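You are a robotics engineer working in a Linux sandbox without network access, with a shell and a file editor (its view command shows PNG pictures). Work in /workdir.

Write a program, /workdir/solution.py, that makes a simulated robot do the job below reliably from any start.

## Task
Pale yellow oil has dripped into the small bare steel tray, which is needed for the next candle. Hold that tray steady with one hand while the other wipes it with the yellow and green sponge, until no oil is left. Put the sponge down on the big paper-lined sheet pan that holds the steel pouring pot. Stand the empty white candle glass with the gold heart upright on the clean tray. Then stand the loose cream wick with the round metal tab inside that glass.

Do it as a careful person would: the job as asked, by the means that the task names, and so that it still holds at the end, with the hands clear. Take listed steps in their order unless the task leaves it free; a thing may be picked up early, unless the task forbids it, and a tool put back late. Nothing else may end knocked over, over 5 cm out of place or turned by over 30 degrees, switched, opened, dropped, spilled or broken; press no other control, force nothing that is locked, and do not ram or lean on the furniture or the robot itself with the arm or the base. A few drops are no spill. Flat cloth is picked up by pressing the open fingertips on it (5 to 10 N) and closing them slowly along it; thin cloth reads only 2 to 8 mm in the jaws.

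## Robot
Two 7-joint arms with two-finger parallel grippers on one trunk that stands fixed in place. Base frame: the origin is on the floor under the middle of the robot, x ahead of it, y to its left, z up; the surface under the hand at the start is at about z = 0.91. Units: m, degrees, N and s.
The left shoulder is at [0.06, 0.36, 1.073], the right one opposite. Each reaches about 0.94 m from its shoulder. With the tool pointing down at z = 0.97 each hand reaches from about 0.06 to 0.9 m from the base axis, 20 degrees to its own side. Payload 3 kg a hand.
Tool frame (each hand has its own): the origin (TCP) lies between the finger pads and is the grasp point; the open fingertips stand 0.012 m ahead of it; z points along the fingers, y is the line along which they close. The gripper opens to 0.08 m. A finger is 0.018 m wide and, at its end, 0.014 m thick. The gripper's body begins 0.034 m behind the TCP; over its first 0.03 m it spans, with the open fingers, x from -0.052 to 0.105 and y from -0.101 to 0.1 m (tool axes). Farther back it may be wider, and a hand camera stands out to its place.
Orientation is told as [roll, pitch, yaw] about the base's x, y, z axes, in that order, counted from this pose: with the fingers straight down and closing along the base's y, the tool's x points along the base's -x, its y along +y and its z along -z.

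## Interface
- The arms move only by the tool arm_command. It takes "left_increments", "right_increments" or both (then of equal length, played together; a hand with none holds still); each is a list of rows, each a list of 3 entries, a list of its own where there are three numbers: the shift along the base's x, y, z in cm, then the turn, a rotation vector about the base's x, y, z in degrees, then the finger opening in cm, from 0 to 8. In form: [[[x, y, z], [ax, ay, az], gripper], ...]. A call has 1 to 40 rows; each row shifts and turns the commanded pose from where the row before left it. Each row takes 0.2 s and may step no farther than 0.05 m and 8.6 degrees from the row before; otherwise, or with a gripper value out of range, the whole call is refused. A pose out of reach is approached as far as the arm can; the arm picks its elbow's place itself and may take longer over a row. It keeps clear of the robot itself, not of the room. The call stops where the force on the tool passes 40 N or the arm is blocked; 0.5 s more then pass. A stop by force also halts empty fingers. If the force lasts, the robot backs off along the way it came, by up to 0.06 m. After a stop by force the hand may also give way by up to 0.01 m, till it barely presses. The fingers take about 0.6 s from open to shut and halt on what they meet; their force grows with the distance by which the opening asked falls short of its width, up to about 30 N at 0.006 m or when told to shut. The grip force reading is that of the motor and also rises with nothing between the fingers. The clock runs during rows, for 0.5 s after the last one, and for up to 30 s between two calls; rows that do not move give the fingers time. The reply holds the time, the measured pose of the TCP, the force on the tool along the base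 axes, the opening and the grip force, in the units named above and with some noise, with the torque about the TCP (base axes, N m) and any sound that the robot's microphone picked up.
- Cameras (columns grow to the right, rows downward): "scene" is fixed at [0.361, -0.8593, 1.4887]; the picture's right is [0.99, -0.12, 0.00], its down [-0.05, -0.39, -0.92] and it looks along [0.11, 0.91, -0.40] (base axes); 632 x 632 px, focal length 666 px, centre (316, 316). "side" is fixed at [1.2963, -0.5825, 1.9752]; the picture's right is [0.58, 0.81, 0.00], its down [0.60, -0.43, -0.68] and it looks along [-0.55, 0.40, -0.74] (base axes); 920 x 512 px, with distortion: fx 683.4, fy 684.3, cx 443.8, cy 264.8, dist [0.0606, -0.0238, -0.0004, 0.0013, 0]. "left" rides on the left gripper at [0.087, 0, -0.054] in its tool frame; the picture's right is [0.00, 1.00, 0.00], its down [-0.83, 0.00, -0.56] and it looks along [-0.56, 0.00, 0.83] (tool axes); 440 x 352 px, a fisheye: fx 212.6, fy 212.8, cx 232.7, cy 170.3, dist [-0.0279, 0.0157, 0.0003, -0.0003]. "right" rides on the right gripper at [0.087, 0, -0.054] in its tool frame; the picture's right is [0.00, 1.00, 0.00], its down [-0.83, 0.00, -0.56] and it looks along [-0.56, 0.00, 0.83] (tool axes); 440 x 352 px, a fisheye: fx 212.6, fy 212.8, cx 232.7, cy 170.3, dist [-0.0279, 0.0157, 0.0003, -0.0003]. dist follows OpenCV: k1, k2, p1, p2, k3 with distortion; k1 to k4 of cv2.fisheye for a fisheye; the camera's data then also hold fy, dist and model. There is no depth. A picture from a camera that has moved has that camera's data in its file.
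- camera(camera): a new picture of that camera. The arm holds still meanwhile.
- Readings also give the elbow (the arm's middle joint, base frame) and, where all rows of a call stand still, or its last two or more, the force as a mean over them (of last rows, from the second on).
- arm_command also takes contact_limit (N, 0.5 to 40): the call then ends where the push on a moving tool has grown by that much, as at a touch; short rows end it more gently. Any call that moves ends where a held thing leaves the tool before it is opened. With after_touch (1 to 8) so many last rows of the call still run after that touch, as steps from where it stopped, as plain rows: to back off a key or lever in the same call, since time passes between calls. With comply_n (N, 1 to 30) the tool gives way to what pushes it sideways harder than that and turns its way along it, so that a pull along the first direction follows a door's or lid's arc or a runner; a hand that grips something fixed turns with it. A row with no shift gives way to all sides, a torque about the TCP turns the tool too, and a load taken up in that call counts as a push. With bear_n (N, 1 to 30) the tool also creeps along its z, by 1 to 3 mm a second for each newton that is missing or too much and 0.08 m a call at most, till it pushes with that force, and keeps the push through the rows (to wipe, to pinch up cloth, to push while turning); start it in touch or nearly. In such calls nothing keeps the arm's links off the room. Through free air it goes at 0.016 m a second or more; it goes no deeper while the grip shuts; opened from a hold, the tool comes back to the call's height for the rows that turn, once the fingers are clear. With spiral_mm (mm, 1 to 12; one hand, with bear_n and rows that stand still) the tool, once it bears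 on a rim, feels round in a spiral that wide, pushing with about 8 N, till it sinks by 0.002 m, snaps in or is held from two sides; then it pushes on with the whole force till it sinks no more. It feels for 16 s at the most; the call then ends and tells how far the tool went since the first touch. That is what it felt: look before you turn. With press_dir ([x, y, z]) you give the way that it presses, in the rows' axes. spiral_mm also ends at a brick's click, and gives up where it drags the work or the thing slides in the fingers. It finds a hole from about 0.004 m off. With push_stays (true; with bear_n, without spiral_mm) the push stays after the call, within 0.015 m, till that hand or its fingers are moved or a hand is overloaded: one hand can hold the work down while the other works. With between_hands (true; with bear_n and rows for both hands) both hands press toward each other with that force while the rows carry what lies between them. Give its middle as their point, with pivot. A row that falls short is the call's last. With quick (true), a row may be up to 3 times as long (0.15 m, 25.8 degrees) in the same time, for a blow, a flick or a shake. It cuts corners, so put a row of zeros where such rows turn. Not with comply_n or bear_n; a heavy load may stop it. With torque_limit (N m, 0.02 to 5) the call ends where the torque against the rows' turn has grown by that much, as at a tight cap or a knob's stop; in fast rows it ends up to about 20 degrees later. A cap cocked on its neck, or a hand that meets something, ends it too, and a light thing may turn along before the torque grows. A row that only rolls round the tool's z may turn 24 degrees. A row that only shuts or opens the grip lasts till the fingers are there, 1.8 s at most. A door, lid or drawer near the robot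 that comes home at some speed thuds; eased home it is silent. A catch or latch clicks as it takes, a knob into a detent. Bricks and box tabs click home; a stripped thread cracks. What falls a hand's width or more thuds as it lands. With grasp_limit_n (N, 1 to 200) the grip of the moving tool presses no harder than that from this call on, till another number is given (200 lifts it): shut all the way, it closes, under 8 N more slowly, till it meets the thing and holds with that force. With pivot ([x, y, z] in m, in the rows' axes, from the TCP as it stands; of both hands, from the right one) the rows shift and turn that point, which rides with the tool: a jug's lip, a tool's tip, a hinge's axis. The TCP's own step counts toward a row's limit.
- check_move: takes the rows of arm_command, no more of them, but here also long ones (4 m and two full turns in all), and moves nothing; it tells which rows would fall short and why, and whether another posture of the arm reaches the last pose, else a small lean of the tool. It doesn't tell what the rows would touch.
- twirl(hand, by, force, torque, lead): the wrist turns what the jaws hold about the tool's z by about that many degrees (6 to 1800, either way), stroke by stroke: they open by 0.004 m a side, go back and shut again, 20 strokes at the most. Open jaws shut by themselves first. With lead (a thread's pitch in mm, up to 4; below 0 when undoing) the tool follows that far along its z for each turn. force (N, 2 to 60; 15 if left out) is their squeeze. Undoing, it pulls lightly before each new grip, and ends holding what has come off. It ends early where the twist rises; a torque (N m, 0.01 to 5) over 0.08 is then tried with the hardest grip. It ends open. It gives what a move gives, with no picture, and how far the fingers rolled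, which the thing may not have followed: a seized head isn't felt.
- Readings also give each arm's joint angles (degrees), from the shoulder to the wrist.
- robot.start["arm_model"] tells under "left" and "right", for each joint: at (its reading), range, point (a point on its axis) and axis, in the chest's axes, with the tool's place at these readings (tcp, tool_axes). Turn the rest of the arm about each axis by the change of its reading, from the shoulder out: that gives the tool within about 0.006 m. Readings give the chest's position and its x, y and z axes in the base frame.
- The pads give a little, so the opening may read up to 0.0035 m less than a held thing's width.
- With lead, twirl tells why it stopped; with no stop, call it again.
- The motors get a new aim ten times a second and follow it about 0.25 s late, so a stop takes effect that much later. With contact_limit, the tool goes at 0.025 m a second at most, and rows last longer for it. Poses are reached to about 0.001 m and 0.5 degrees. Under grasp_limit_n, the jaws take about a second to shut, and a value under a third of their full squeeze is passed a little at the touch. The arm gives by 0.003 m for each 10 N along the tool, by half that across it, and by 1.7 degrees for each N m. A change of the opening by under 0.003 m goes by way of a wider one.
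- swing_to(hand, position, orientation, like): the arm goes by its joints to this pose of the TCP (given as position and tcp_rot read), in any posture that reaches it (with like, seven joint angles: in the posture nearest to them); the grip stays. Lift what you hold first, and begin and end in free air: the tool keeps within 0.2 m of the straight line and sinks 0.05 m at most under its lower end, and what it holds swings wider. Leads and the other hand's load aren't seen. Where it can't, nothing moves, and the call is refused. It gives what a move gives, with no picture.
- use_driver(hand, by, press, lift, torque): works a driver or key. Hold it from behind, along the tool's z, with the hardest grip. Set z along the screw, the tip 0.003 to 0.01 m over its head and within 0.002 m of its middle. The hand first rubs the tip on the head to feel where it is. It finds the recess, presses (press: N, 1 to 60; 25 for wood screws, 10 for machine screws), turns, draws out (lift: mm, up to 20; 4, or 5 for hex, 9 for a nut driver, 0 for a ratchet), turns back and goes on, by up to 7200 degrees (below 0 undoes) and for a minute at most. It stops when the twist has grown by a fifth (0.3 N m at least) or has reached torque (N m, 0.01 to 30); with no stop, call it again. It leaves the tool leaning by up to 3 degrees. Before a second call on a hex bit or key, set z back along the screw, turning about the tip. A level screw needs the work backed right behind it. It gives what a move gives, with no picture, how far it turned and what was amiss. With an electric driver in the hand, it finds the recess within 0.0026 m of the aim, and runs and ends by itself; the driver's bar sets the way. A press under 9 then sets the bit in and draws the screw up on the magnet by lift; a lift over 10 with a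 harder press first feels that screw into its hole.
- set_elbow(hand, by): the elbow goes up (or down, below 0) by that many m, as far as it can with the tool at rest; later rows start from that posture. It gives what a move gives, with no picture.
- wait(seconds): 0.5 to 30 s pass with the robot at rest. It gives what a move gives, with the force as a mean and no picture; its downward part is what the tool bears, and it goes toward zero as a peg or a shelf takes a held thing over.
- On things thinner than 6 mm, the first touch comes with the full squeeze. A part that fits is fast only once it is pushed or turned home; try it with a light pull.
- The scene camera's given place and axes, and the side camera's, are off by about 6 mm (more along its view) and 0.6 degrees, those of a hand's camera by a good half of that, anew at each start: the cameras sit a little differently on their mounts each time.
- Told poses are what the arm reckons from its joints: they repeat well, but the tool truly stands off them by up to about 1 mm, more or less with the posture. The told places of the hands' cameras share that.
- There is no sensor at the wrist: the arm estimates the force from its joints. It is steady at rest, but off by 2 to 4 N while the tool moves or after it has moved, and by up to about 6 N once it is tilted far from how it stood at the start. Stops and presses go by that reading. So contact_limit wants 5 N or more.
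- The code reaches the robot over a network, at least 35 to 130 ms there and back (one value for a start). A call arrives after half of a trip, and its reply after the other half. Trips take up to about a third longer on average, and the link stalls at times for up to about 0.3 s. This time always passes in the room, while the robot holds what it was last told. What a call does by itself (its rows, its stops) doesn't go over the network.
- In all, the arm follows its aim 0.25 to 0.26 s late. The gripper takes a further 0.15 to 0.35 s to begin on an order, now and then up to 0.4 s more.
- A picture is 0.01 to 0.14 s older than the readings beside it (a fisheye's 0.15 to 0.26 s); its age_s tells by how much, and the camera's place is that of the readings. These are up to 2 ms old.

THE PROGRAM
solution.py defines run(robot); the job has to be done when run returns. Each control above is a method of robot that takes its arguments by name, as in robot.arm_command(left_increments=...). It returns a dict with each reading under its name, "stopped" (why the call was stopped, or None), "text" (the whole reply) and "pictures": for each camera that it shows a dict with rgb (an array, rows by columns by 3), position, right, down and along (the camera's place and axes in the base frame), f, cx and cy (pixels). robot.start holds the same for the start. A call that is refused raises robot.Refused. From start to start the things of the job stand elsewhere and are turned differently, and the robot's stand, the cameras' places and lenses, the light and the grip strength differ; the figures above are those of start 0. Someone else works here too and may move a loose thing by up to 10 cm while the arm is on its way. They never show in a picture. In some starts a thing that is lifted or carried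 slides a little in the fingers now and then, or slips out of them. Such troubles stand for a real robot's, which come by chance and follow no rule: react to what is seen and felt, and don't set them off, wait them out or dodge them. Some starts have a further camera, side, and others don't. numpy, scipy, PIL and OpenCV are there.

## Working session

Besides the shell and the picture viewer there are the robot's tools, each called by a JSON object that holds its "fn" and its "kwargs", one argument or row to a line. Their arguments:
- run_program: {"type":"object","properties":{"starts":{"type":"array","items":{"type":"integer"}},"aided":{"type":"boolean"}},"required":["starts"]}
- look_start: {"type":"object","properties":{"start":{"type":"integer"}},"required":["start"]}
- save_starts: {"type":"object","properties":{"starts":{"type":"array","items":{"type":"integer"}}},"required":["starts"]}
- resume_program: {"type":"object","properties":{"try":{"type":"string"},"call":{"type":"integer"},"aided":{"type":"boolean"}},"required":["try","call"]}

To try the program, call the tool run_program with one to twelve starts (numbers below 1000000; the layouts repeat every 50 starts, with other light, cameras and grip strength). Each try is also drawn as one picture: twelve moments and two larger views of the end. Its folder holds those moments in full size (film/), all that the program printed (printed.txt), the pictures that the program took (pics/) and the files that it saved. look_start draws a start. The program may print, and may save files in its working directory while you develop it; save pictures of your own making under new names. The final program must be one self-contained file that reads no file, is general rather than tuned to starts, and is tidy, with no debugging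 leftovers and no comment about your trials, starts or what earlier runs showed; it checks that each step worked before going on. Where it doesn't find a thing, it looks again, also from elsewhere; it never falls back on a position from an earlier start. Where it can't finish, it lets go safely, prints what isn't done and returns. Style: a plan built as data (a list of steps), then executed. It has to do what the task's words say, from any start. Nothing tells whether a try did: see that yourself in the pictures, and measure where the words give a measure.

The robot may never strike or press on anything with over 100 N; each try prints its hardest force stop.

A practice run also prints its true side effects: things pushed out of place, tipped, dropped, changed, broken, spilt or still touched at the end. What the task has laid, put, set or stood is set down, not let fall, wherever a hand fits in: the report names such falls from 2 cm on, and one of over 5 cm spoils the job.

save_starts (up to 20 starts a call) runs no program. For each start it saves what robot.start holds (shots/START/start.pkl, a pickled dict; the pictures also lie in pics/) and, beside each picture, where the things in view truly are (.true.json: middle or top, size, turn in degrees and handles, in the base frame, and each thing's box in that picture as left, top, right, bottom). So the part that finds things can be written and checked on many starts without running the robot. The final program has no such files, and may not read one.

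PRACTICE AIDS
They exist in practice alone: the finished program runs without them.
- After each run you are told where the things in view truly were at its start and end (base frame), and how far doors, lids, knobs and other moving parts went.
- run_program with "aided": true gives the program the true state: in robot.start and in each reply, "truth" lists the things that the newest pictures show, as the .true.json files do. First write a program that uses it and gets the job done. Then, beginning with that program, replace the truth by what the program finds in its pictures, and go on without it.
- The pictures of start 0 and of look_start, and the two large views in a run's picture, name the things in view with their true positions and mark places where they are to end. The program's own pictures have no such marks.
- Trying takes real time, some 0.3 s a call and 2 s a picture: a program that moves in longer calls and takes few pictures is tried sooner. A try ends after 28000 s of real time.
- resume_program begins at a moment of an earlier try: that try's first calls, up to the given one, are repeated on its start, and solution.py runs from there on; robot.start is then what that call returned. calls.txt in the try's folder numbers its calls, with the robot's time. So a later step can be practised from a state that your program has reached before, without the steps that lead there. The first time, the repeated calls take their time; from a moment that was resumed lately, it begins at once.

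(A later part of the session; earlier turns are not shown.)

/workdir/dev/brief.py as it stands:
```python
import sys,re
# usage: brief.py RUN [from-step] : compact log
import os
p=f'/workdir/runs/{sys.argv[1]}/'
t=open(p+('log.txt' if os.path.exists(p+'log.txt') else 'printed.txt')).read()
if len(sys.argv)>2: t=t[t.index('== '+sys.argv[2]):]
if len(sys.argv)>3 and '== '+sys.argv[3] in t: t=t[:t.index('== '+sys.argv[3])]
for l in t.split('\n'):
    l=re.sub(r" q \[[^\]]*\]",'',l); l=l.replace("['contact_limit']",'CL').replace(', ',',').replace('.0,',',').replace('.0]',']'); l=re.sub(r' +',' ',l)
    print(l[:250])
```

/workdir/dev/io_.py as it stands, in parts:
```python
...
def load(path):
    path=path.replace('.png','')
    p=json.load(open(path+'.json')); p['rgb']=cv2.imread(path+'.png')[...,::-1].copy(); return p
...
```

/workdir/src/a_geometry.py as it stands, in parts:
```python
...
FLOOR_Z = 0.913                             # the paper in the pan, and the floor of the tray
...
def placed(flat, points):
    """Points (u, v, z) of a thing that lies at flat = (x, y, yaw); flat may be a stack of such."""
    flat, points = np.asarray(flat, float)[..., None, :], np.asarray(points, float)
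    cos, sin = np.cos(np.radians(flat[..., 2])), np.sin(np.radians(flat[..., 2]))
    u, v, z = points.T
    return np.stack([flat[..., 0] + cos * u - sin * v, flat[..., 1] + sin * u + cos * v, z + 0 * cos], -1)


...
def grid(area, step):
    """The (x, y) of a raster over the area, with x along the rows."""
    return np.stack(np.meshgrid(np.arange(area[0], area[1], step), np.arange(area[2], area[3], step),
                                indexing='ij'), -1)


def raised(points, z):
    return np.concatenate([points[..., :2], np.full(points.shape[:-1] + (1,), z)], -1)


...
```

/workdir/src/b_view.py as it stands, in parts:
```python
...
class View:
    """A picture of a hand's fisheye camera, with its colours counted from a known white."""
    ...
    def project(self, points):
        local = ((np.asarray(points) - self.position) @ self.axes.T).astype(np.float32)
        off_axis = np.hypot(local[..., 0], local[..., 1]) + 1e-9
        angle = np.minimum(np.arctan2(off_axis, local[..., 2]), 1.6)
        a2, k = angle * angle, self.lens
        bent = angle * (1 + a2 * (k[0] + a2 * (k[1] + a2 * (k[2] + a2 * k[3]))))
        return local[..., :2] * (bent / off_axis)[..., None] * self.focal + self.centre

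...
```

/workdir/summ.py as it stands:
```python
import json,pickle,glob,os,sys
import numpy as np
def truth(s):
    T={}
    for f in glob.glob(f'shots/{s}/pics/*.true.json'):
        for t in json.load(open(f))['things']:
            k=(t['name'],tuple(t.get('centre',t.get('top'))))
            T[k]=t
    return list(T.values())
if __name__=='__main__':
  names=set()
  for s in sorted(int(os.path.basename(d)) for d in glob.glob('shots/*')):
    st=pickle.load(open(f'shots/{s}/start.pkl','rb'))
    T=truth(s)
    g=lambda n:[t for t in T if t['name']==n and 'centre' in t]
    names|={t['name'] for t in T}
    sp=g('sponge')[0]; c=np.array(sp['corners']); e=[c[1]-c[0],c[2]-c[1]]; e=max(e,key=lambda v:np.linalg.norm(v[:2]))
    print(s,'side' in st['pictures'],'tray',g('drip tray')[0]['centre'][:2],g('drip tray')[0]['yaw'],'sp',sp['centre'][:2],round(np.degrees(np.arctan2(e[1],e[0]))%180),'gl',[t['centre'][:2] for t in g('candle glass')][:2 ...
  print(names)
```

```bash
cd /workdir/dev && cat > t15.py <<'EOF'
from lib import *
tray=np.array([0.429,0.136,62])
def top(run,name):
    p=load(f'/workdir/runs/{run}/pics/{name}'); v=View(p,np.array([160,160,160.]))
    cells=grid((-0.03,0.09,-0.06,0.06),0.0004)
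    pts=placed(tray,raised(cells,FLOOR_Z).reshape(-1,3)).reshape(cells.shape[:2]+(3,))
    im=cv2.remap(p['rgb'][...,::-1].astype(np.float32),v.project(pts),None,cv2.INTER_CUBIC)
    hp=cv2.GaussianBlur(im,(0,0),1.2)-cv2.GaussianBlur(im,(0,0),10)
    return np.clip(128+7*hp,0,255).astype(np.uint8)
a=[top('010_start16',n+'_right') for n in '024 033 044 055 066 079'.split()]
b=[top('011_start16',n+'_right') for n in '095 107 120 134 146 158'.split()]
cv2.imwrite('/tmp/m.png',np.vstack([np.hstack(a),np.hstack(b)]))
EOF
python t15.py
```

```text
(no output)
```

View /tmp/m.png

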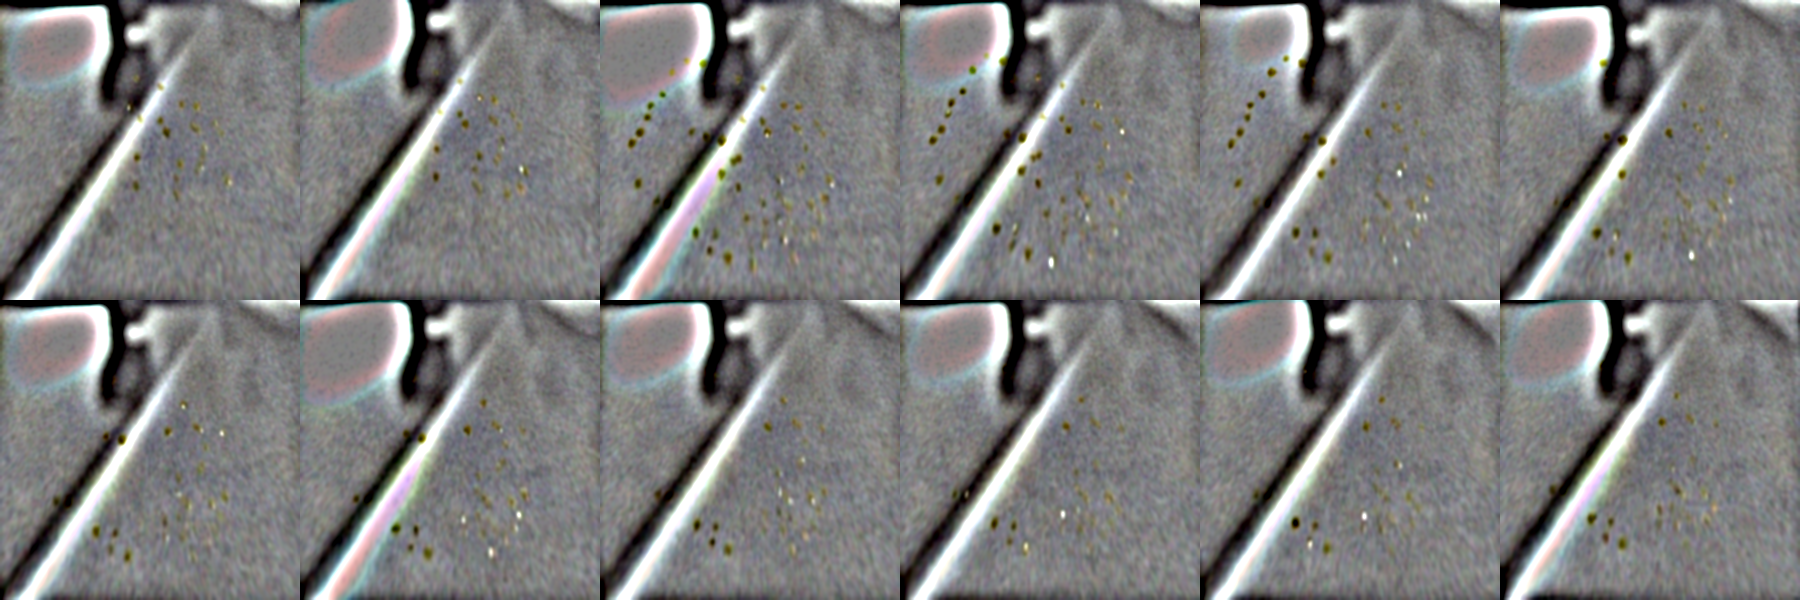

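{"fn": "run_program", "kwargs": {
  "starts": [17,18,19,20,21,22,23,24,25,26,27,28]
}}

```text
start 17: the program ran to its end; ended at 145 s after 94 calls; force stops 0; side effects: none; picture: runs/021_start17/film.png
truly, at the start (base frame, m): sponge middle [0.466, -0.141, 0.926]; drip tray middle [0.476, 0.137, 0.915], turned -97.0 degrees; front sheet pan top [0.785, -0.074, 0.912], turned -91.0 degrees; candle glass middle [0.766, -0.009, 0.956], turned -91.0 degrees; drip tray top [0.479, 0.137, 0.912], turned -97.0 degrees; tabbed wick middle [0.799, -0.077, 0.918], turned -91.0 degrees; candle glass middle [0.768, 0.093, 0.956], turned -91.0 degrees; curled label strip middle [0.682, 0.031, 0.927], turned -91.0 degrees; pouring pot middle [0.869, 0.03, 0.972], turned 89.0 degrees; kitchen scale tare button middle [0.644, 0.465, 0.929], slid to -0.0 (shut 0.0, open 0.002); stirring stick middle [0.79, -0.244, 0.914], turned -3.0 degrees; stirring stick middle [0.788, -0.193, 0.914], turned -2.0 degrees; kitchen scale middle [0.73, 0.52, 0.919], turned -90.0 degrees; sheet pan middle [0.785, -0.074, 0.923], turned -91.0 degrees
truly, at the end (base frame, m): sponge middle [0.694, -0.144, 0.929]; drip tray middle [0.476, 0.137, 0.915], turned -96.0 degrees; front sheet pan top [0.785, -0.074, 0.912], turned -91.0 degrees; candle glass middle [0.476, 0.136, 0.957], turned -68.0 degrees; drip tray top [0.479, 0.136, 0.912], turned -96.0 degrees; tabbed wick middle [0.476, 0.138, 1.005], turned 61.0 degrees; kitchen scale tare button middle [0.644, 0.465, 0.929], slid to -0.0 (shut 0.0, open 0.002); fig candle middle [0.68, -0.61, 0.954], turned -90.0 degrees; tool drawer middle [0.537, -0.48, 0.829], slid to 0.0 (shut 0.0, open 0.3); probe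 thermometer middle [0.65, 0.76, 0.917], turned -90.0 degrees
truly, parts that move: kitchen scale tare button slides from 0 (shut) to 2 (open) mm: -0 at the start, -0 to -0 on the way, -0 at the end; label drawer slides from 0 (shut) to 300 (open) mm: 0 at the start, 0 to 0 on the way, 0 at the end; tool drawer slides from 0 (shut) to 300 (open) mm: 0 at the start, 0 to 0 on the way, 0 at the end; thermometer key slides from 0 (shut) to 2 (open) mm: -0 at the start, -0 to -0 on the way, -0 at the end
Done.
END t 144.5

start 18: the program ran to its end; ended at 144 s after 96 calls; force stops 0; side effects: none; picture: runs/021_start18/film.png
truly, at the start (base frame, m): sponge middle [0.466, -0.197, 0.926]; drip tray middle [0.42, 0.13, 0.915], turned -90.0 degrees; front sheet pan top [0.735, -0.074, 0.912], turned -91.0 degrees; candle glass middle [0.716, -0.009, 0.956], turned -91.0 degrees; drip tray top [0.423, 0.13, 0.912], turned -90.0 degrees; tabbed wick middle [0.749, -0.077, 0.918], turned -91.0 degrees; kitchen scale tare button middle [0.594, 0.465, 0.929], slid to -0.0 (shut 0.0, open 0.002); stirring stick middle [0.74, -0.244, 0.914], turned -3.0 degrees; candle glass middle [0.718, 0.093, 0.956], turned -91.0 degrees; stirring stick middle [0.738, -0.193, 0.914], turned -2.0 degrees; beaker middle [0.838, -0.243, 0.947], turned 95.0 degrees; curled label strip middle [0.632, 0.031, 0.927], turned -91.0 degrees; beaker middle [0.834, -0.186, 0.947], turned 95.0 degrees; kitchen scale middle [0.68, 0.52, 0.919], turned -90.0 degrees; pouring pot middle [0.819, 0.03, 0.972], turned 89.0 degrees; sheet pan middle [0.735, -0.074, 0.923], turned -91.0 degrees
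truly, at the end (base frame, m): sponge middle [0.654, -0.144, 0.929]; drip tray middle [0.42, 0.13, 0.915], turned -90.0 degrees; front sheet pan top [0.735, -0.074, 0.912], turned -91.0 degrees; candle glass middle [0.422, 0.131, 0.957], turned -68.0 degrees; drip tray top [0.423, 0.13, 0.912], turned -90.0 degrees; tabbed wick middle [0.426, 0.123, 1.005], turned 44.0 degrees; kitchen scale tare button middle [0.594, 0.465, 0.929], slid to -0.0 (shut 0.0, open 0.002); fig candle middle [0.63, -0.61, 0.954], turned -90.0 degrees; tool drawer middle [0.487, -0.48, 0.829], slid to 0.0 (shut 0.0, open 0.3); probe thermometer middle [0.6, 0.76, 0.917], turned -90.0 degrees; kitchen scale middle [0.68, 0.52, 0.919], turned -90.0 degrees; pine candle middle [0.65, -0.73, 0.954], turned -90.0 degrees
truly, parts that move: kitchen scale tare button slides from 0 (shut) to 2 (open) mm: -0 at the start, -0 to -0 on the way, -0 at the end; label drawer slides from 0 (shut) to 300 (open) mm: 0 at the start, 0 to 0 on the way, 0 at the end; tool drawer slides from 0 (shut) to 300 (open) mm: 0 at the start, 0 to 0 on the way, 0 at the end; thermometer key slides from 0 (shut) to 2 (open) mm: -0 at the start, -0 to -0 on the way, -0 at the end
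Done.
END t 143.5

start 19: the program ran to its end; ended at 168 s after 103 calls; force stops 0; side effects: wick a1 is still touched; picture: runs/021_start19/film.png
truly, at the start (base frame, m): sponge middle [0.437, -0.108, 0.926]; drip tray middle [0.483, 0.122, 0.915], turned 174.0 degrees; front sheet pan top [0.785, -0.074, 0.912], turned -91.0 degrees; candle glass middle [0.766, -0.009, 0.956], turned -91.0 degrees; drip tray top [0.483, 0.119, 0.912], turned 174.0 degrees; tabbed wick middle [0.799, -0.077, 0.918], turned -91.0 degrees; curled label strip middle [0.682, 0.031, 0.927], turned -91.0 degrees; candle glass middle [0.768, 0.093, 0.956], turned -91.0 degrees; kitchen scale tare button middle [0.644, 0.465, 0.929], slid to -0.0 (shut 0.0, open 0.002); label drawer middle [0.537, 0.28, 0.829], slid to 0.0 (shut 0.0, open 0.3)
truly, at the end (base frame, m): sponge middle [0.708, -0.144, 0.929]; drip tray middle [0.483, 0.122, 0.915], turned 174.0 degrees; front sheet pan top [0.785, -0.074, 0.912], turned -91.0 degrees; candle glass middle [0.47, 0.121, 0.957], turned -73.0 degrees; drip tray top [0.483, 0.119, 0.912], turned 174.0 degrees; tabbed wick middle [0.408, 0.515, 1.162], turned 45.0 degrees; kitchen scale tare button middle [0.644, 0.465, 0.929], slid to -0.0 (shut 0.0, open 0.002); fig candle middle [0.68, -0.61, 0.954], turned -90.0 degrees; tool drawer middle [0.537, -0.48, 0.829], slid to 0.0 (shut 0.0, open 0.3); thermometer key middle [0.65, 0.662, 0.924], slid to -0.0 (shut 0.0, open 0.002); probe thermometer middle [0.65, 0.76, 0.917], turned -90.0 degrees
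truly, parts that move: kitchen scale tare button slides from 0 (shut) to 2 (open) mm: -0 at the start, -0 to -0 on the way, -0 at the end; label drawer slides from 0 (shut) to 300 (open) mm: 0 at the start, 0 to 0 on the way, 0 at the end; tool drawer slides from 0 (shut) to 300 (open) mm: 0 at the start, 0 to 0 on the way, 0 at the end; thermometer key slides from 0 (shut) to 2 (open) mm: -0 at the start, -0 to -0 on the way, -0 at the end
stand the wick in the glass: the wick's tab didn't meet the glass's floor
stand the wick in the glass: the wick's tab didn't meet the glass's floor
stand the wick in the glass: the wick's tab didn't meet the glass's floor
stand the wick in the glass: the wick's tab didn't meet the glass's floor
Not done: stand the wick in the glass
END t 168.3

start 20: the program ran to its end; ended at 156 s after 99 calls; force stops 0; side effects: none; picture: runs/021_start20/film.png
truly, at the start (base frame, m): sponge middle [0.435, -0.075, 0.926]; drip tray middle [0.412, 0.148, 0.915], turned -31.0 degrees; front sheet pan top [0.735, -0.074, 0.912], turned -91.0 degrees; candle glass middle [0.716, -0.009, 0.956], turned -91.0 degrees; drip tray top [0.414, 0.151, 0.912], turned -31.0 degrees; tabbed wick middle [0.749, -0.077, 0.918], turned -91.0 degrees; stirring stick middle [0.74, -0.244, 0.914], turned -3.0 degrees; stirring stick middle [0.738, -0.193, 0.914], turned -2.0 degrees; beaker middle [0.838, -0.243, 0.947], turned 95.0 degrees; beaker middle [0.834, -0.186, 0.947], turned 95.0 degrees; candle glass middle [0.718, 0.093, 0.956], turned -91.0 degrees; sheet pan middle [0.735, -0.074, 0.923], turned -91.0 degrees; curled label strip middle [0.632, 0.031, 0.927], turned -91.0 degrees; parchment liner middle [0.743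, -0.074, 0.914], its own corners [[0.59, 0.137, 0.913], [0.585, -0.281, 0.913], [0.889, -0.263, 0.932], [0.893, 0.111, 0.93]], 100% lying open; kitchen scale tare button middle [0.594, 0.465, 0.929], slid to -0.0 (shut 0.0, open 0.002); pouring pot middle [0.819, 0.03, 0.972], turned 89.0 degrees
truly, at the end (base frame, m): sponge middle [0.439, -0.072, 0.926]; drip tray middle [0.413, 0.148, 0.915], turned -31.0 degrees; front sheet pan top [0.735, -0.074, 0.912], turned -91.0 degrees; candle glass middle [0.716, -0.009, 0.956], turned -91.0 degrees; drip tray top [0.414, 0.15, 0.912], turned -31.0 degrees; tabbed wick middle [0.749, -0.077, 0.918], turned -91.0 degrees; kitchen scale tare button middle [0.594, 0.465, 0.929], slid to -0.0 (shut 0.0, open 0.002); fig candle middle [0.63, -0.61, 0.954], turned -90.0 degrees; tool drawer middle [0.487, -0.48, 0.829], slid to 0.0 (shut 0.0, open 0.3); probe thermometer middle [0.6, 0.76, 0.917], turned -90.0 degrees; kitchen scale middle [0.68, 0.52, 0.919], turned -90.0 degrees; pine candle middle [0.65, -0.73, 0.954], turned -90.0 degrees
truly, parts that move: kitchen scale tare button slides from 0 (shut) to 2 (open) mm: -0 at the start, -0 to -0 on the way, -0 at the end; label drawer slides from 0 (shut) to 300 (open) mm: 0 at the start, 0 to 0 on the way, 0 at the end; thermometer key slides from 0 (shut) to 2 (open) mm: -0 at the start, -0 to -0 on the way, -0 at the end; tool drawer slides from 0 (shut) to 300 (open) mm: 0 at the start, 0 to 0 on the way, 0 at the end
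wipe the oil out of the tray: glare hides too much of the tray's floor
wipe the oil out of the tray: glare hides too much of the tray's floor
wipe the oil out of the tray: glare hides too much of the tray's floor
wipe the oil out of the tray: glare hides too much of the tray's floor
Not done: wipe the oil out of the tray; put the sponge down on the sheet pan; stand the glass on the tray; stand the wick in the glass
END t 155.7

start 21: the program ran to its end; ended at 144 s after 96 calls; force stops 0; side effects: none; picture: runs/021_start21/film.png
truly, at the start (base frame, m): sponge middle [0.469, 0.017, 0.926]; drip tray middle [0.47, 0.18, 0.915], turned -90.0 degrees; front sheet pan top [0.785, -0.024, 0.912], turned -91.0 degrees; candle glass middle [0.766, 0.041, 0.956], turned -91.0 degrees; drip tray top [0.473, 0.18, 0.912], turned -90.0 degrees; tabbed wick middle [0.799, -0.027, 0.918], turned -91.0 degrees; curled label strip middle [0.682, 0.081, 0.927], turned -91.0 degrees; candle glass middle [0.768, 0.143, 0.956], turned -91.0 degrees; kitchen scale tare button middle [0.644, 0.515, 0.929], slid to -0.0 (shut 0.0, open 0.002); stirring stick middle [0.79, -0.194, 0.914], turned -3.0 degrees; stirring stick middle [0.788, -0.143, 0.914], turned -2.0 degrees
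truly, at the end (base frame, m): sponge middle [0.696, -0.091, 0.929]; drip tray middle [0.47, 0.18, 0.915], turned -90.0 degrees; front sheet pan top [0.785, -0.024, 0.912], turned -91.0 degrees; candle glass middle [0.474, 0.186, 0.957], turned -75.0 degrees; drip tray top [0.473, 0.18, 0.912], turned -90.0 degrees; tabbed wick middle [0.474, 0.19, 1.005], turned 82.0 degrees; kitchen scale tare button middle [0.644, 0.515, 0.929], slid to -0.0 (shut 0.0, open 0.002); fig candle middle [0.68, -0.56, 0.954], turned -90.0 degrees; tool drawer middle [0.537, -0.43, 0.829], slid to 0.0 (shut 0.0, open 0.3)
truly, parts that move: kitchen scale tare button slides from 0 (shut) to 2 (open) mm: -0 at the start, -0 to -0 on the way, -0 at the end; label drawer slides from 0 (shut) to 300 (open) mm: 0 at the start, 0 to 0 on the way, 0 at the end; tool drawer slides from 0 (shut) to 300 (open) mm: 0 at the start, 0 to 0 on the way, 0 at the end; thermometer key slides from 0 (shut) to 2 (open) mm: -0 at the start, -0 to -0 on the way, -0 at the end
Done.
END t 143.5

start 22: the program ran to its end; ended at 136 s after 94 calls; force stops 0; side effects: none; picture: runs/021_start22/film.png
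truly, at the start (base frame, m): sponge middle [0.344, -0.037, 0.926]; drip tray middle [0.42, 0.18, 0.915], turned -90.0 degrees; front sheet pan top [0.735, -0.024, 0.912], turned -91.0 degrees; candle glass middle [0.716, 0.041, 0.956], turned -91.0 degrees; drip tray top [0.423, 0.18, 0.912], turned -90.0 degrees; tabbed wick middle [0.749, -0.027, 0.918], turned -91.0 degrees; kitchen scale tare button middle [0.594, 0.515, 0.929], slid to -0.0 (shut 0.0, open 0.002); curled label strip middle [0.632, 0.081, 0.927], turned -91.0 degrees; candle glass middle [0.718, 0.143, 0.956], turned -91.0 degrees; stirring stick middle [0.738, -0.143, 0.914], turned -2.0 degrees; stirring stick middle [0.74, -0.194, 0.914], turned -3.0 degrees; sheet pan middle [0.735, -0.024, 0.923], turned -91.0 degrees; parchment liner middle [0.743, -0.024, 0.914], its own corners [[0.59, 0.187, 0.913], [0.585, -0.231, 0.913], [0.889, -0.213, 0.932], [0.893, 0.161, 0.93]], 100% lying open; beaker middle [0.834, -0.136, 0.947], turned 95.0 degrees; beaker middle [0.838, -0.193, 0.947], turned 95.0 degrees; kitchen scale middle [0.68, 0.57, 0.919], turned -90.0 degrees
truly, at the end (base frame, m): sponge middle [0.65, -0.09, 0.929]; drip tray middle [0.42, 0.18, 0.915], turned -90.0 degrees; front sheet pan top [0.735, -0.024, 0.912], turned -91.0 degrees; candle glass middle [0.423, 0.182, 0.957], turned -78.0 degrees; drip tray top [0.423, 0.18, 0.912], turned -90.0 degrees; tabbed wick middle [0.421, 0.183, 1.005], turned 69.0 degrees; kitchen scale tare button middle [0.594, 0.515, 0.929], slid to -0.0 (shut 0.0, open 0.002); fig candle middle [0.63, -0.56, 0.954], turned -90.0 degrees; tool drawer middle [0.487, -0.43, 0.829], slid to 0.0 (shut 0.0, open 0.3); pine candle middle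 [0.65, -0.68, 0.954], turned -90.0 degrees; kitchen scale middle [0.68, 0.57, 0.919], turned -90.0 degrees; probe thermometer middle [0.6, 0.81, 0.917], turned -90.0 degrees; wooden lid middle [0.63, -0.8, 1.0], turned -90.0 degrees
truly, parts that move: kitchen scale tare button slides from 0 (shut) to 2 (open) mm: -0 at the start, -0 to -0 on the way, -0 at the end; label drawer slides from 0 (shut) to 300 (open) mm: 0 at the start, 0 to 0 on the way, 0 at the end; thermometer key slides from 0 (shut) to 2 (open) mm: -0 at the start, -0 to -0 on the way, -0 at the end; tool drawer slides from 0 (shut) to 300 (open) mm: 0 at the start, 0 to 0 on the way, 0 at the end
Done.
END t 135.7

start 23: the program ran to its end; ended at 136 s after 94 calls; force stops 0; side effects: none; picture: runs/021_start23/film.png
truly, at the start (base frame, m): sponge middle [0.536, -0.179, 0.926]; drip tray middle [0.489, 0.079, 0.915], turned -64.0 degrees; front sheet pan top [0.785, -0.124, 0.912], turned -91.0 degrees; candle glass middle [0.766, -0.059, 0.956], turned -91.0 degrees; drip tray top [0.492, 0.08, 0.912], turned -64.0 degrees; tabbed wick middle [0.799, -0.127, 0.918], turned -91.0 degrees; curled label strip middle [0.682, -0.019, 0.927], turned -91.0 degrees; candle glass middle [0.768, 0.043, 0.956], turned -91.0 degrees; kitchen scale tare button middle [0.644, 0.415, 0.929], slid to -0.0 (shut 0.0, open 0.002); pouring pot middle [0.869, -0.02, 0.972], turned 89.0 degrees; stirring stick middle [0.79, -0.294, 0.914], turned -3.0 degrees; stirring stick middle [0.788, -0.243, 0.914], turned -2.0 degrees
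truly, at the end (base frame, m): sponge middle [0.698, -0.19, 0.929]; drip tray middle [0.489, 0.079, 0.915], turned -64.0 degrees; front sheet pan top [0.785, -0.124, 0.912], turned -91.0 degrees; candle glass middle [0.49, 0.082, 0.957], turned -77.0 degrees; drip tray top [0.492, 0.08, 0.912], turned -64.0 degrees; tabbed wick middle [0.494, 0.083, 1.005], turned 57.0 degrees; kitchen scale tare button middle [0.644, 0.415, 0.929], slid to -0.0 (shut 0.0, open 0.002); thermometer key middle [0.65, 0.612, 0.924], slid to -0.0 (shut 0.0, open 0.002); tool drawer middle [0.537, -0.53, 0.829], slid to 0.0 (shut 0.0, open 0.3); probe thermometer middle [0.65, 0.71, 0.917], turned -90.0 degrees; fig candle middle [0.68, -0.66, 0.954], turned -90.0 degrees
truly, parts that move: kitchen scale tare button slides from 0 (shut) to 2 (open) mm: -0 at the start, -0 to -0 on the way, -0 at the end; label drawer slides from 0 (shut) to 300 (open) mm: 0 at the start, 0 to 0 on the way, 0 at the end; tool drawer slides from 0 (shut) to 300 (open) mm: 0 at the start, 0 to 0 on the way, 0 at the end; thermometer key slides from 0 (shut) to 2 (open) mm: -0 at the start, -0 to -0 on the way, -0 at the end
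Done.
END t 135.9

start 24: the program ran to its end; ended at 115 s after 63 calls; force stops 0; side effects: none; picture: runs/021_start24/film.png
truly, at the start (base frame, m): sponge middle [0.447, -0.192, 0.926]; drip tray middle [0.517, 0.149, 0.915], turned -173.0 degrees; front sheet pan top [0.835, -0.074, 0.912], turned -91.0 degrees; candle glass middle [0.816, -0.009, 0.956], turned -91.0 degrees; drip tray top [0.517, 0.146, 0.912], turned -173.0 degrees; tabbed wick middle [0.849, -0.077, 0.918], turned -91.0 degrees; curled label strip middle [0.732, 0.031, 0.927], turned -91.0 degrees; candle glass middle [0.818, 0.093, 0.956], turned -91.0 degrees; kitchen scale tare button middle [0.694, 0.465, 0.929], slid to -0.0 (shut 0.0, open 0.002); label drawer middle [0.587, 0.28, 0.829], slid to 0.0 (shut 0.0, open 0.3)
truly, at the end (base frame, m): sponge middle [0.449, -0.193, 0.926]; drip tray middle [0.519, 0.15, 0.915], turned -173.0 degrees; front sheet pan top [0.835, -0.074, 0.912], turned -91.0 degrees; candle glass middle [0.816, -0.009, 0.956], turned -91.0 degrees; drip tray top [0.519, 0.147, 0.912], turned -173.0 degrees; tabbed wick middle [0.849, -0.077, 0.918], turned -91.0 degrees; kitchen scale tare button middle [0.694, 0.465, 0.929], slid to -0.0 (shut 0.0, open 0.002); tool drawer middle [0.587, -0.48, 0.829], slid to 0.0 (shut 0.0, open 0.3)
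truly, parts that move: kitchen scale tare button slides from 0 (shut) to 2 (open) mm: -0 at the start, -0 to -0 on the way, -0 at the end; label drawer slides from 0 (shut) to 300 (open) mm: 0 at the start, 0 to 0 on the way, 0 at the end; tool drawer slides from 0 (shut) to 300 (open) mm: 0 at the start, 0 to 0 on the way, 0 at the end; thermometer key slides from 0 (shut) to 2 (open) mm: -0 at the start, -0 to -0 on the way, -0 at the end
wipe the oil out of the tray: the left hand fell short of its goal
wipe the oil out of the tray: the left hand fell short of its goal
wipe the oil out of the tray: the left hand fell short of its goal
wipe the oil out of the tray: the left hand fell short of its goal
Not done: wipe the oil out of the tray; put the sponge down on the sheet pan; stand the glass on the tray; stand the wick in the glass
END t 114.7

start 25: the program ran to its end; ended at 137 s after 95 calls; force stops 0; side effects: none; picture: runs/021_start25/film.png
truly, at the start (base frame, m): sponge middle [0.482, -0.15, 0.926]; drip tray middle [0.47, 0.13, 0.915], turned -90.0 degrees; front sheet pan top [0.785, -0.074, 0.912], turned -91.0 degrees; candle glass middle [0.766, -0.009, 0.956], turned -91.0 degrees; drip tray top [0.473, 0.13, 0.912], turned -90.0 degrees; tabbed wick middle [0.799, -0.077, 0.918], turned -91.0 degrees; kitchen scale tare button middle [0.644, 0.465, 0.929], slid to -0.0 (shut 0.0, open 0.002); candle glass middle [0.768, 0.093, 0.956], turned -91.0 degrees; curled label strip middle [0.682, 0.031, 0.927], turned -91.0 degrees
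truly, at the end (base frame, m): sponge middle [0.689, -0.151, 0.929]; drip tray middle [0.47, 0.13, 0.915], turned -90.0 degrees; front sheet pan top [0.785, -0.074, 0.912], turned -91.0 degrees; candle glass middle [0.474, 0.13, 0.957], turned -79.0 degrees; drip tray top [0.473, 0.13, 0.912], turned -90.0 degrees; tabbed wick middle [0.479, 0.131, 1.005], turned 55.0 degrees; kitchen scale tare button middle [0.644, 0.465, 0.929], slid to -0.0 (shut 0.0, open 0.002); fig candle middle [0.68, -0.61, 0.954], turned -90.0 degrees; tool drawer middle [0.537, -0.48, 0.829], slid to 0.0 (shut 0.0, open 0.3); probe thermometer middle [0.65, 0.76, 0.917], turned -90.0 degrees
truly, parts that move: kitchen scale tare button slides from 0 (shut) to 2 (open) mm: -0 at the start, -0 to -0 on the way, -0 at the end; label drawer slides from 0 (shut) to 300 (open) mm: 0 at the start, 0 to 0 on the way, 0 at the end; tool drawer slides from 0 (shut) to 300 (open) mm: 0 at the start, 0 to 0 on the way, 0 at the end; thermometer key slides from 0 (shut) to 2 (open) mm: -0 at the start, -0 to -0 on the way, -0 at the end
Done.
END t 137.1

start 26: the program ran to its end; ended at 147 s after 94 calls; force stops 0; side effects: none; picture: runs/021_start26/film.png
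truly, at the start (base frame, m): sponge middle [0.352, -0.125, 0.926]; drip tray middle [0.41, 0.095, 0.915], turned 150.0 degrees; front sheet pan top [0.735, -0.124, 0.912], turned -91.0 degrees; candle glass middle [0.716, -0.059, 0.956], turned -91.0 degrees; drip tray top [0.409, 0.092, 0.912], turned 150.0 degrees; tabbed wick middle [0.749, -0.127, 0.918], turned -91.0 degrees; curled label strip middle [0.632, -0.019, 0.927], turned -91.0 degrees; candle glass middle [0.718, 0.043, 0.956], turned -91.0 degrees; kitchen scale tare button middle [0.594, 0.415, 0.929], slid to -0.0 (shut 0.0, open 0.002)
truly, at the end (base frame, m): sponge middle [0.647, -0.196, 0.929]; drip tray middle [0.41, 0.095, 0.915], turned 150.0 degrees; front sheet pan top [0.735, -0.124, 0.912], turned -91.0 degrees; candle glass middle [0.416, 0.094, 0.957], turned -66.0 degrees; drip tray top [0.409, 0.092, 0.912], turned 150.0 degrees; tabbed wick middle [0.419, 0.095, 1.005], turned 58.0 degrees; kitchen scale tare button middle [0.594, 0.415, 0.929], slid to -0.0 (shut 0.0, open 0.002); thermometer key middle [0.6, 0.612, 0.924], slid to -0.0 (shut 0.0, open 0.002); probe thermometer middle [0.6, 0.71, 0.917], turned -90.0 degrees; fig candle middle [0.63, -0.66, 0.954], turned -90.0 degrees; tool drawer middle [0.487, -0.53, 0.829], slid to 0.0 (shut 0.0, open 0.3); kitchen scale middle [0.68, 0.47, 0.919], turned -90.0 degrees
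truly, parts that move: kitchen scale tare button slides from 0 (shut) to 2 (open) mm: -0 at the start, -0 to -0 on the way, -0 at the end; label drawer slides from 0 (shut) to 300 (open) mm: 0 at the start, 0 to 0 on the way, 0 at the end; tool drawer slides from 0 (shut) to 300 (open) mm: 0 at the start, 0 to 0 on the way, 0 at the end; thermometer key slides from 0 (shut) to 2 (open) mm: -0 at the start, -0 to -0 on the way, -0 at the end
Done.
END t 146.9

start 27: the program ran to its end; ended at 189 s after 130 calls; force stops 0; side effects: none; picture: runs/021_start27/film.png
truly, at the start (base frame, m): sponge middle [0.394, -0.207, 0.926]; drip tray middle [0.433, 0.14, 0.915], turned 14.0 degrees; front sheet pan top [0.735, -0.074, 0.912], turned -91.0 degrees; candle glass middle [0.716, -0.009, 0.956], turned -91.0 degrees; drip tray top [0.432, 0.143, 0.912], turned 14.0 degrees; tabbed wick middle [0.749, -0.077, 0.918], turned -91.0 degrees; stirring stick middle [0.74, -0.244, 0.914], turned -3.0 degrees; stirring stick middle [0.738, -0.193, 0.914], turned -2.0 degrees; beaker middle [0.834, -0.186, 0.947], turned 95.0 degrees; beaker middle [0.838, -0.243, 0.947], turned 95.0 degrees; sheet pan middle [0.735, -0.074, 0.923], turned -91.0 degrees; parchment liner middle [0.743, -0.074, 0.914], its own corners [[0.59, 0.137, 0.913], [0.585, -0.281, 0.913], [0.889, -0.263, 0.932], [0.893, 0.111, 0.93]], 100% lying open; curled label strip middle [0.632, 0.031, 0.927], turned -91.0 degrees; candle glass middle [0.718, 0.093, 0.956], turned -91.0 degrees; pouring pot middle [0.819, 0.03, 0.972], turned 89.0 degrees
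truly, at the end (base frame, m): sponge middle [0.653, -0.149, 0.929]; drip tray middle [0.433, 0.14, 0.915], turned 14.0 degrees; front sheet pan top [0.735, -0.074, 0.912], turned -91.0 degrees; candle glass middle [0.435, 0.151, 0.957], turned -65.0 degrees; drip tray top [0.432, 0.143, 0.912], turned 14.0 degrees; tabbed wick middle [0.441, 0.155, 1.005], turned 61.0 degrees; kitchen scale tare button middle [0.594, 0.465, 0.929], slid to -0.0 (shut 0.0, open 0.002); fig candle middle [0.63, -0.61, 0.954], turned -90.0 degrees; thermometer key middle [0.6, 0.662, 0.924], slid to -0.0 (shut 0.0, open 0.002); tool drawer middle [0.487, -0.48, 0.829], slid to 0.0 (shut 0.0, open 0.3); probe thermometer middle [0.6, 0.76, 0.917], turned -90.0 degrees; kitchen scale middle [0.68, 0.52, 0.919], turned -90.0 degrees; pine candle middle [0.65, -0.73, 0.954], turned -90.0 degrees
truly, parts that move: kitchen scale tare button slides from 0 (shut) to 2 (open) mm: -0 at the start, -0 to -0 on the way, -0 at the end; label drawer slides from 0 (shut) to 300 (open) mm: 0 at the start, 0 to 0 on the way, 0 at the end; tool drawer slides from 0 (shut) to 300 (open) mm: 0 at the start, 0 to 0 on the way, 0 at the end; thermometer key slides from 0 (shut) to 2 (open) mm: -0 at the start, -0 to -0 on the way, -0 at the end
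stand the wick in the glass: the wick isn't seen standing in the glass
Done.
END t 188.7

start 28: the program ran to its end; ended at 144 s after 97 calls; force stops 0; side effects: none; picture: runs/021_start28/film.png
truly, at the start (base frame, m): sponge middle [0.467, -0.154, 0.926]; drip tray middle [0.454, 0.12, 0.915], turned 126.0 degrees; front sheet pan top [0.785, -0.074, 0.912], turned -91.0 degrees; candle glass middle [0.766, -0.009, 0.956], turned -91.0 degrees; drip tray top [0.452, 0.118, 0.912], turned 126.0 degrees; tabbed wick middle [0.799, -0.077, 0.918], turned -91.0 degrees; stirring stick middle [0.79, -0.244, 0.914], turned -3.0 degrees; stirring stick middle [0.788, -0.193, 0.914], turned -2.0 degrees; beaker middle [0.888, -0.243, 0.947], turned 95.0 degrees; fig candle middle [0.68, -0.61, 0.954], turned -90.0 degrees; beaker middle [0.884, -0.186, 0.947], turned 95.0 degrees; candle glass middle [0.768, 0.093, 0.956], turned -91.0 degrees; curled label strip middle [0.682, 0.031, 0.927], turned -91.0 degrees; sheet pan middle [0.785, -0.074, 0.923], turned -91.0 degrees; parchment liner middle [0.793, -0.074, 0.914], its own corners [[0.64, 0.137, 0.913], [0.635, -0.281, 0.913], [0.939, -0.263, 0.932], [0.943, 0.111, 0.93]], 100% lying open
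truly, at the end (base frame, m): sponge middle [0.699, -0.146, 0.929]; drip tray middle [0.454, 0.12, 0.915], turned 126.0 degrees; front sheet pan top [0.785, -0.074, 0.912], turned -91.0 degrees; candle glass middle [0.455, 0.125, 0.957], turned -82.0 degrees; drip tray top [0.452, 0.118, 0.912], turned 126.0 degrees; tabbed wick middle [0.456, 0.122, 1.005], turned 52.0 degrees; kitchen scale tare button middle [0.644, 0.465, 0.929], slid to -0.0 (shut 0.0, open 0.002); fig candle middle [0.68, -0.61, 0.954], turned -90.0 degrees; tool drawer middle [0.537, -0.48, 0.829], slid to 0.0 (shut 0.0, open 0.3); thermometer key middle [0.65, 0.662, 0.924], slid to -0.0 (shut 0.0, open 0.002); probe thermometer middle [0.65, 0.76, 0.917], turned -90.0 degrees
truly, parts that move: label drawer slides from 0 (shut) to 300 (open) mm: 0 at the start, 0 to 0 on the way, 0 at the end; tool drawer slides from 0 (shut) to 300 (open) mm: 0 at the start, 0 to 0 on the way, 0 at the end; kitchen scale tare button slides from 0 (shut) to 2 (open) mm: -0 at the start, -0 to -0 on the way, -0 at the end; thermometer key slides from 0 (shut) to 2 (open) mm: -0 at the start, -0 to -0 on the way, -0 at the end
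Done.
END t 143.7
```

```bash
cd /workdir && python dev/brief.py 021_start19 take_wick | sed -E 's/ T\[\]//; s/stopped in row/row/; s/,as far along as the tool got//' | cut -c1-260 | sed -n 1,48p; python dev/brief.py 021_start19 put_back | cut -c1-160
```

```text
== take_wick_out_of_glass t=87.2 
== take_wick t=87.2 
 89.8 r n8 [0.7645,-0.0839,1.0357] [-13,-12,0] e2.1 F [-1.2,-0.4,0.6] w 0.0238 0.1 
 89.8 l n5 [0.3807,0.4997,1.2209] [-45,-0,0] e1.2 F [0,-0.4,0.1] w 0.0737 0.1 
 > find_lying_wick [15] tab[0.7243,-0.0725,0.9215] z[1,-0.02,-0.05] x[-0.02,-1,-0] mid[0.7997,-0.0776,0.9176] fit [0.84,0.84,0.84,0.52,0.51,0.44] 
 91.5 r n4 [0.7651,-0.0809,0.9443] [-13,-12,0] e2.1 F [-0.8,-0.9,0.5] w 0.0238 0.0 
 93.4 r n7 [0.7667,-0.0819,0.9273] [-13,-12,-0] e8.3 F [-0.5,0.7,1.7] w 0.0238 0.1 CL row 7 (right hand): touch 
 94.2 r n1 [0.7661,-0.0825,0.9286] [-14,-12,-0] e0.4 F [-0.6,0.5,0.5] w 0.0238 0.0 
 95.6 r n0 [0.7659,-0.0824,0.9286] [-14,-12,-0] e0.2 F [-0.7,0.5,0.6] w 0.001 33.8 
 96.8 r n3 [0.7661,-0.0822,0.9768] [-13,-12,0] e0.2 F [-0.5,-0.8,-1] w 0.001 34.0 
== hand_wick_over t=96.8 
 100.5 r n13 [0.4798,-0.1202,1.0602] [63,-45,-0] e0.3 F [2,-0.5,5.2] w 0.001 33.6 
 100.5 l n14 [0.5007,0.0529,1.1735] [-119,-60,24] e0.7 F [2.2,-0.1,0.5] w 0.0398 0.1 
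 101.9 l n3 [0.5488,0.0021,1.13] [-118,-60,24] e0.6 F [2.3,1,-0.1] w 0.0398 0.1 
 103.5 l n3 [0.4517,0.015,1.1112] [-118,-60,23] e0.9 F [2.7,-1,0.3] w 0.0398 0.1 
 > refit_wick [16,17] tab[0.4646,-0.149,1.0297] z[0.18,0.86,0.48] x[0.95,-0.28,0.14] mid[0.4821,-0.0853,1.0665] 0.462 fit in tab[0.4652,-0.1486,1.0309] z[0.2,0.85,0.49] x[0.95,-0.29,0.12] mid[0.4838,-0.0855,1.0683]
 105.9 l n7 [0.4994,-0.0365,1.0978] [-119,-60,24] e0.5 F [1.5,0.9,0.1] w 0.0398 0.1 
 107.3 l n0 [0.4997,-0.0349,1.0987] [-119,-60,24] e1.9 F [0.9,3.8,2.4] w 0.0013 34.2 
 108.5 r n0 [0.4788,-0.1189,1.06] [63,-45,0] e2.3 F [-1.1,1.6,4.2] w 0.0297 0.0 
 109.7 r n3 [0.4646,-0.1515,1.0954] [63,-45,0] e2.2 F [1.2,1.2,4.6] w 0.03 0.1 
== stand_wick_in_glass t=109.7 
 113.3 l n14 [0.4912,0.0548,1.1599] [-36,0,10] e0.9 F [1.1,-0.1,0] w 0.0015 33.7 
 113.3 r n10 [0.3786,-0.4999,1.2206] [45,0,0] e1.5 F [-2,0.4,-0.5] w 0.03 0.0 
 115.3 l n5 [0.491,0.136,1.1593] [-28,0,10] e0.7 F [0.9,-0.8,1] w 0.0015 34.0 
 > refit_wick [18] tab[0.5031,0.1148,1.0277] z[-0.11,0.09,0.99] x[0.43,0.9,-0.04] mid[0.4966,0.1253,1.1023] 0.185 fit in tab[0.4875,0.1294,1.0243] z[-0,-0,1] x[0.47,0.88,0] mid[0.4892,0.1327,1.0998]
 > find_glass [18] [0.4858,0.12] fit [0.85,-0.54] 
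 117.4 l n5 [0.4898,0.1271,1.0813] [-29,0,10] e0.3 F [0.6,-0.7,1.4] w 0.0015 33.3 
 > refit_wick [19] tab[0.4738,0.1263,0.9458] z[0.09,-0.06,0.99] x[0.5,0.87,0.01] mid[0.4823,0.1254,1.021] 0.143 fit in tab[0.4857,0.1197,0.9463] z[0,0,1] x[0.49,0.87,-0] mid[0.4878,0.1234,1.0218]
 > find_glass [19] [0.4877,0.1215] fit [0.87,-0.23] 
 118.5 l n1 [0.4873,0.1199,1.0754] [-29,-0,14] e0.5 F [0.1,-1.2,0.9] w 0.0018 34.0 
 120.7 l n8 [0.4873,0.1201,1.0474] [-29,0,14] e0.4 F [1.4,0.3,0.9] w 0.0015 33.4 CL 
stand the wick in the glass: the wick's tab didn't meet the glass's floor
== take_wick_out_of_glass t=120.7 
== take_wick t=120.7 
== hand_wick_over t=120.7 
== stand_wick_in_glass t=120.7 
 122.9 l n7 [0.4922,0.0479,1.1595] [-37,0,10] e0.6 F [0.6,0.1,0.3] w 0.0015 34.2 
 122.9 r n1 [0.3801,-0.5,1.2205] [45,0,0] e0.5 F [-2.4,1.3,0.1] w 0.03 0.1 
 124.7 l n5 [0.4909,0.1289,1.1599] [-29,-0,10] e0.8 F [1.5,-0.5,0.8] w 0.0015 33.7 
 > refit_wick [20] tab[0.4671,0.1244,1.0265] z[0.14,-0.01,0.99] x[0.49,0.87,-0.06] mid[0.4795,0.1268,1.101] 0.21 fit in tab[0.4872,0.1218,1.0249] z[-0,0,1] x[0.49,0.87,0] mid[0.489,0.1254,1.1004]
 > find_glass [20] [0.4837,0.1194] fit [0.84,-0.45] 
 126.8 l n5 [0.4886,0.1261,1.0812] [-30,0,10] e1.0 F [1.2,-0.6,0.4] w 0.0018 33.9 
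 > refit_wick [21] tab[0.4723,0.1259,0.9463] z[0.08,-0.06,1] x[0.56,0.83,0.01] mid[0.4803,0.1249,1.0215] 0.146 fit in tab[0.4847,0.1192,0.9462] z[-0,-0,1] x[0.5,0.87,0] mid[0.4866,0.1226,1.0217]
 > find_glass [21] [0.4852,0.1194] fit [0.87,-0.27] 
 127.9 l n1 [0.4845,0.118,1.0751] [-30,0,14] e0.2 F [0.4,-0.1,0.7] w 0.0018 34.0 
 129.9 l n7 [0.4851,0.1184,1.0477] [-29,0,14] e0.8 F [1.1,-1.1,1.3] w 0.0015 33.9 CL 
stand the wick in the glass: the wick's tab didn't meet the glass's floor
== take_wick_out_of_glass t=129.9 
== put_back t=148.3 
 151.9 l n14 [0.4995,-0.0347,1.1285] [-118,-60,24] e0.3 F [1.5,0.1,-0.6] w 0.0015 34.1 
 160.2 l n52 [0.4997,-0.0344,0.9874] [-118,-59,24] e65.4 F [1.6,0,1.2] w 0.0015 33.9 CL stopped in row 37 (left hand): touch,as far along as the tool got 
 161.4 l n0 [0.4996,-0.0344,0.9878] [-119,-59,24] e0.4 F [2.6,-0.4,1.1] w 0.0073 0.0 
 162.6 l n0 [0.4996,-0.0342,0.988] [-119,-59,24] e0.3 F [1.8,-0.4,1.4] w 0.0312 0.1 
 164.2 l n4 [0.5005,0.0191,1.0155] [-119,-60,24] e0.5 F [0.6,-0.6,-0.6] w 0.0312 0.1 
== clear_hands t=164.2 
 168.3 l n17 [0.3805,0.5001,1.22] [-45,0,-0] e0.5 F [0.3,-0.2,0.7] w 0.0312 0.1 
Not done: stand the wick in the glass
END t 168.3
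```

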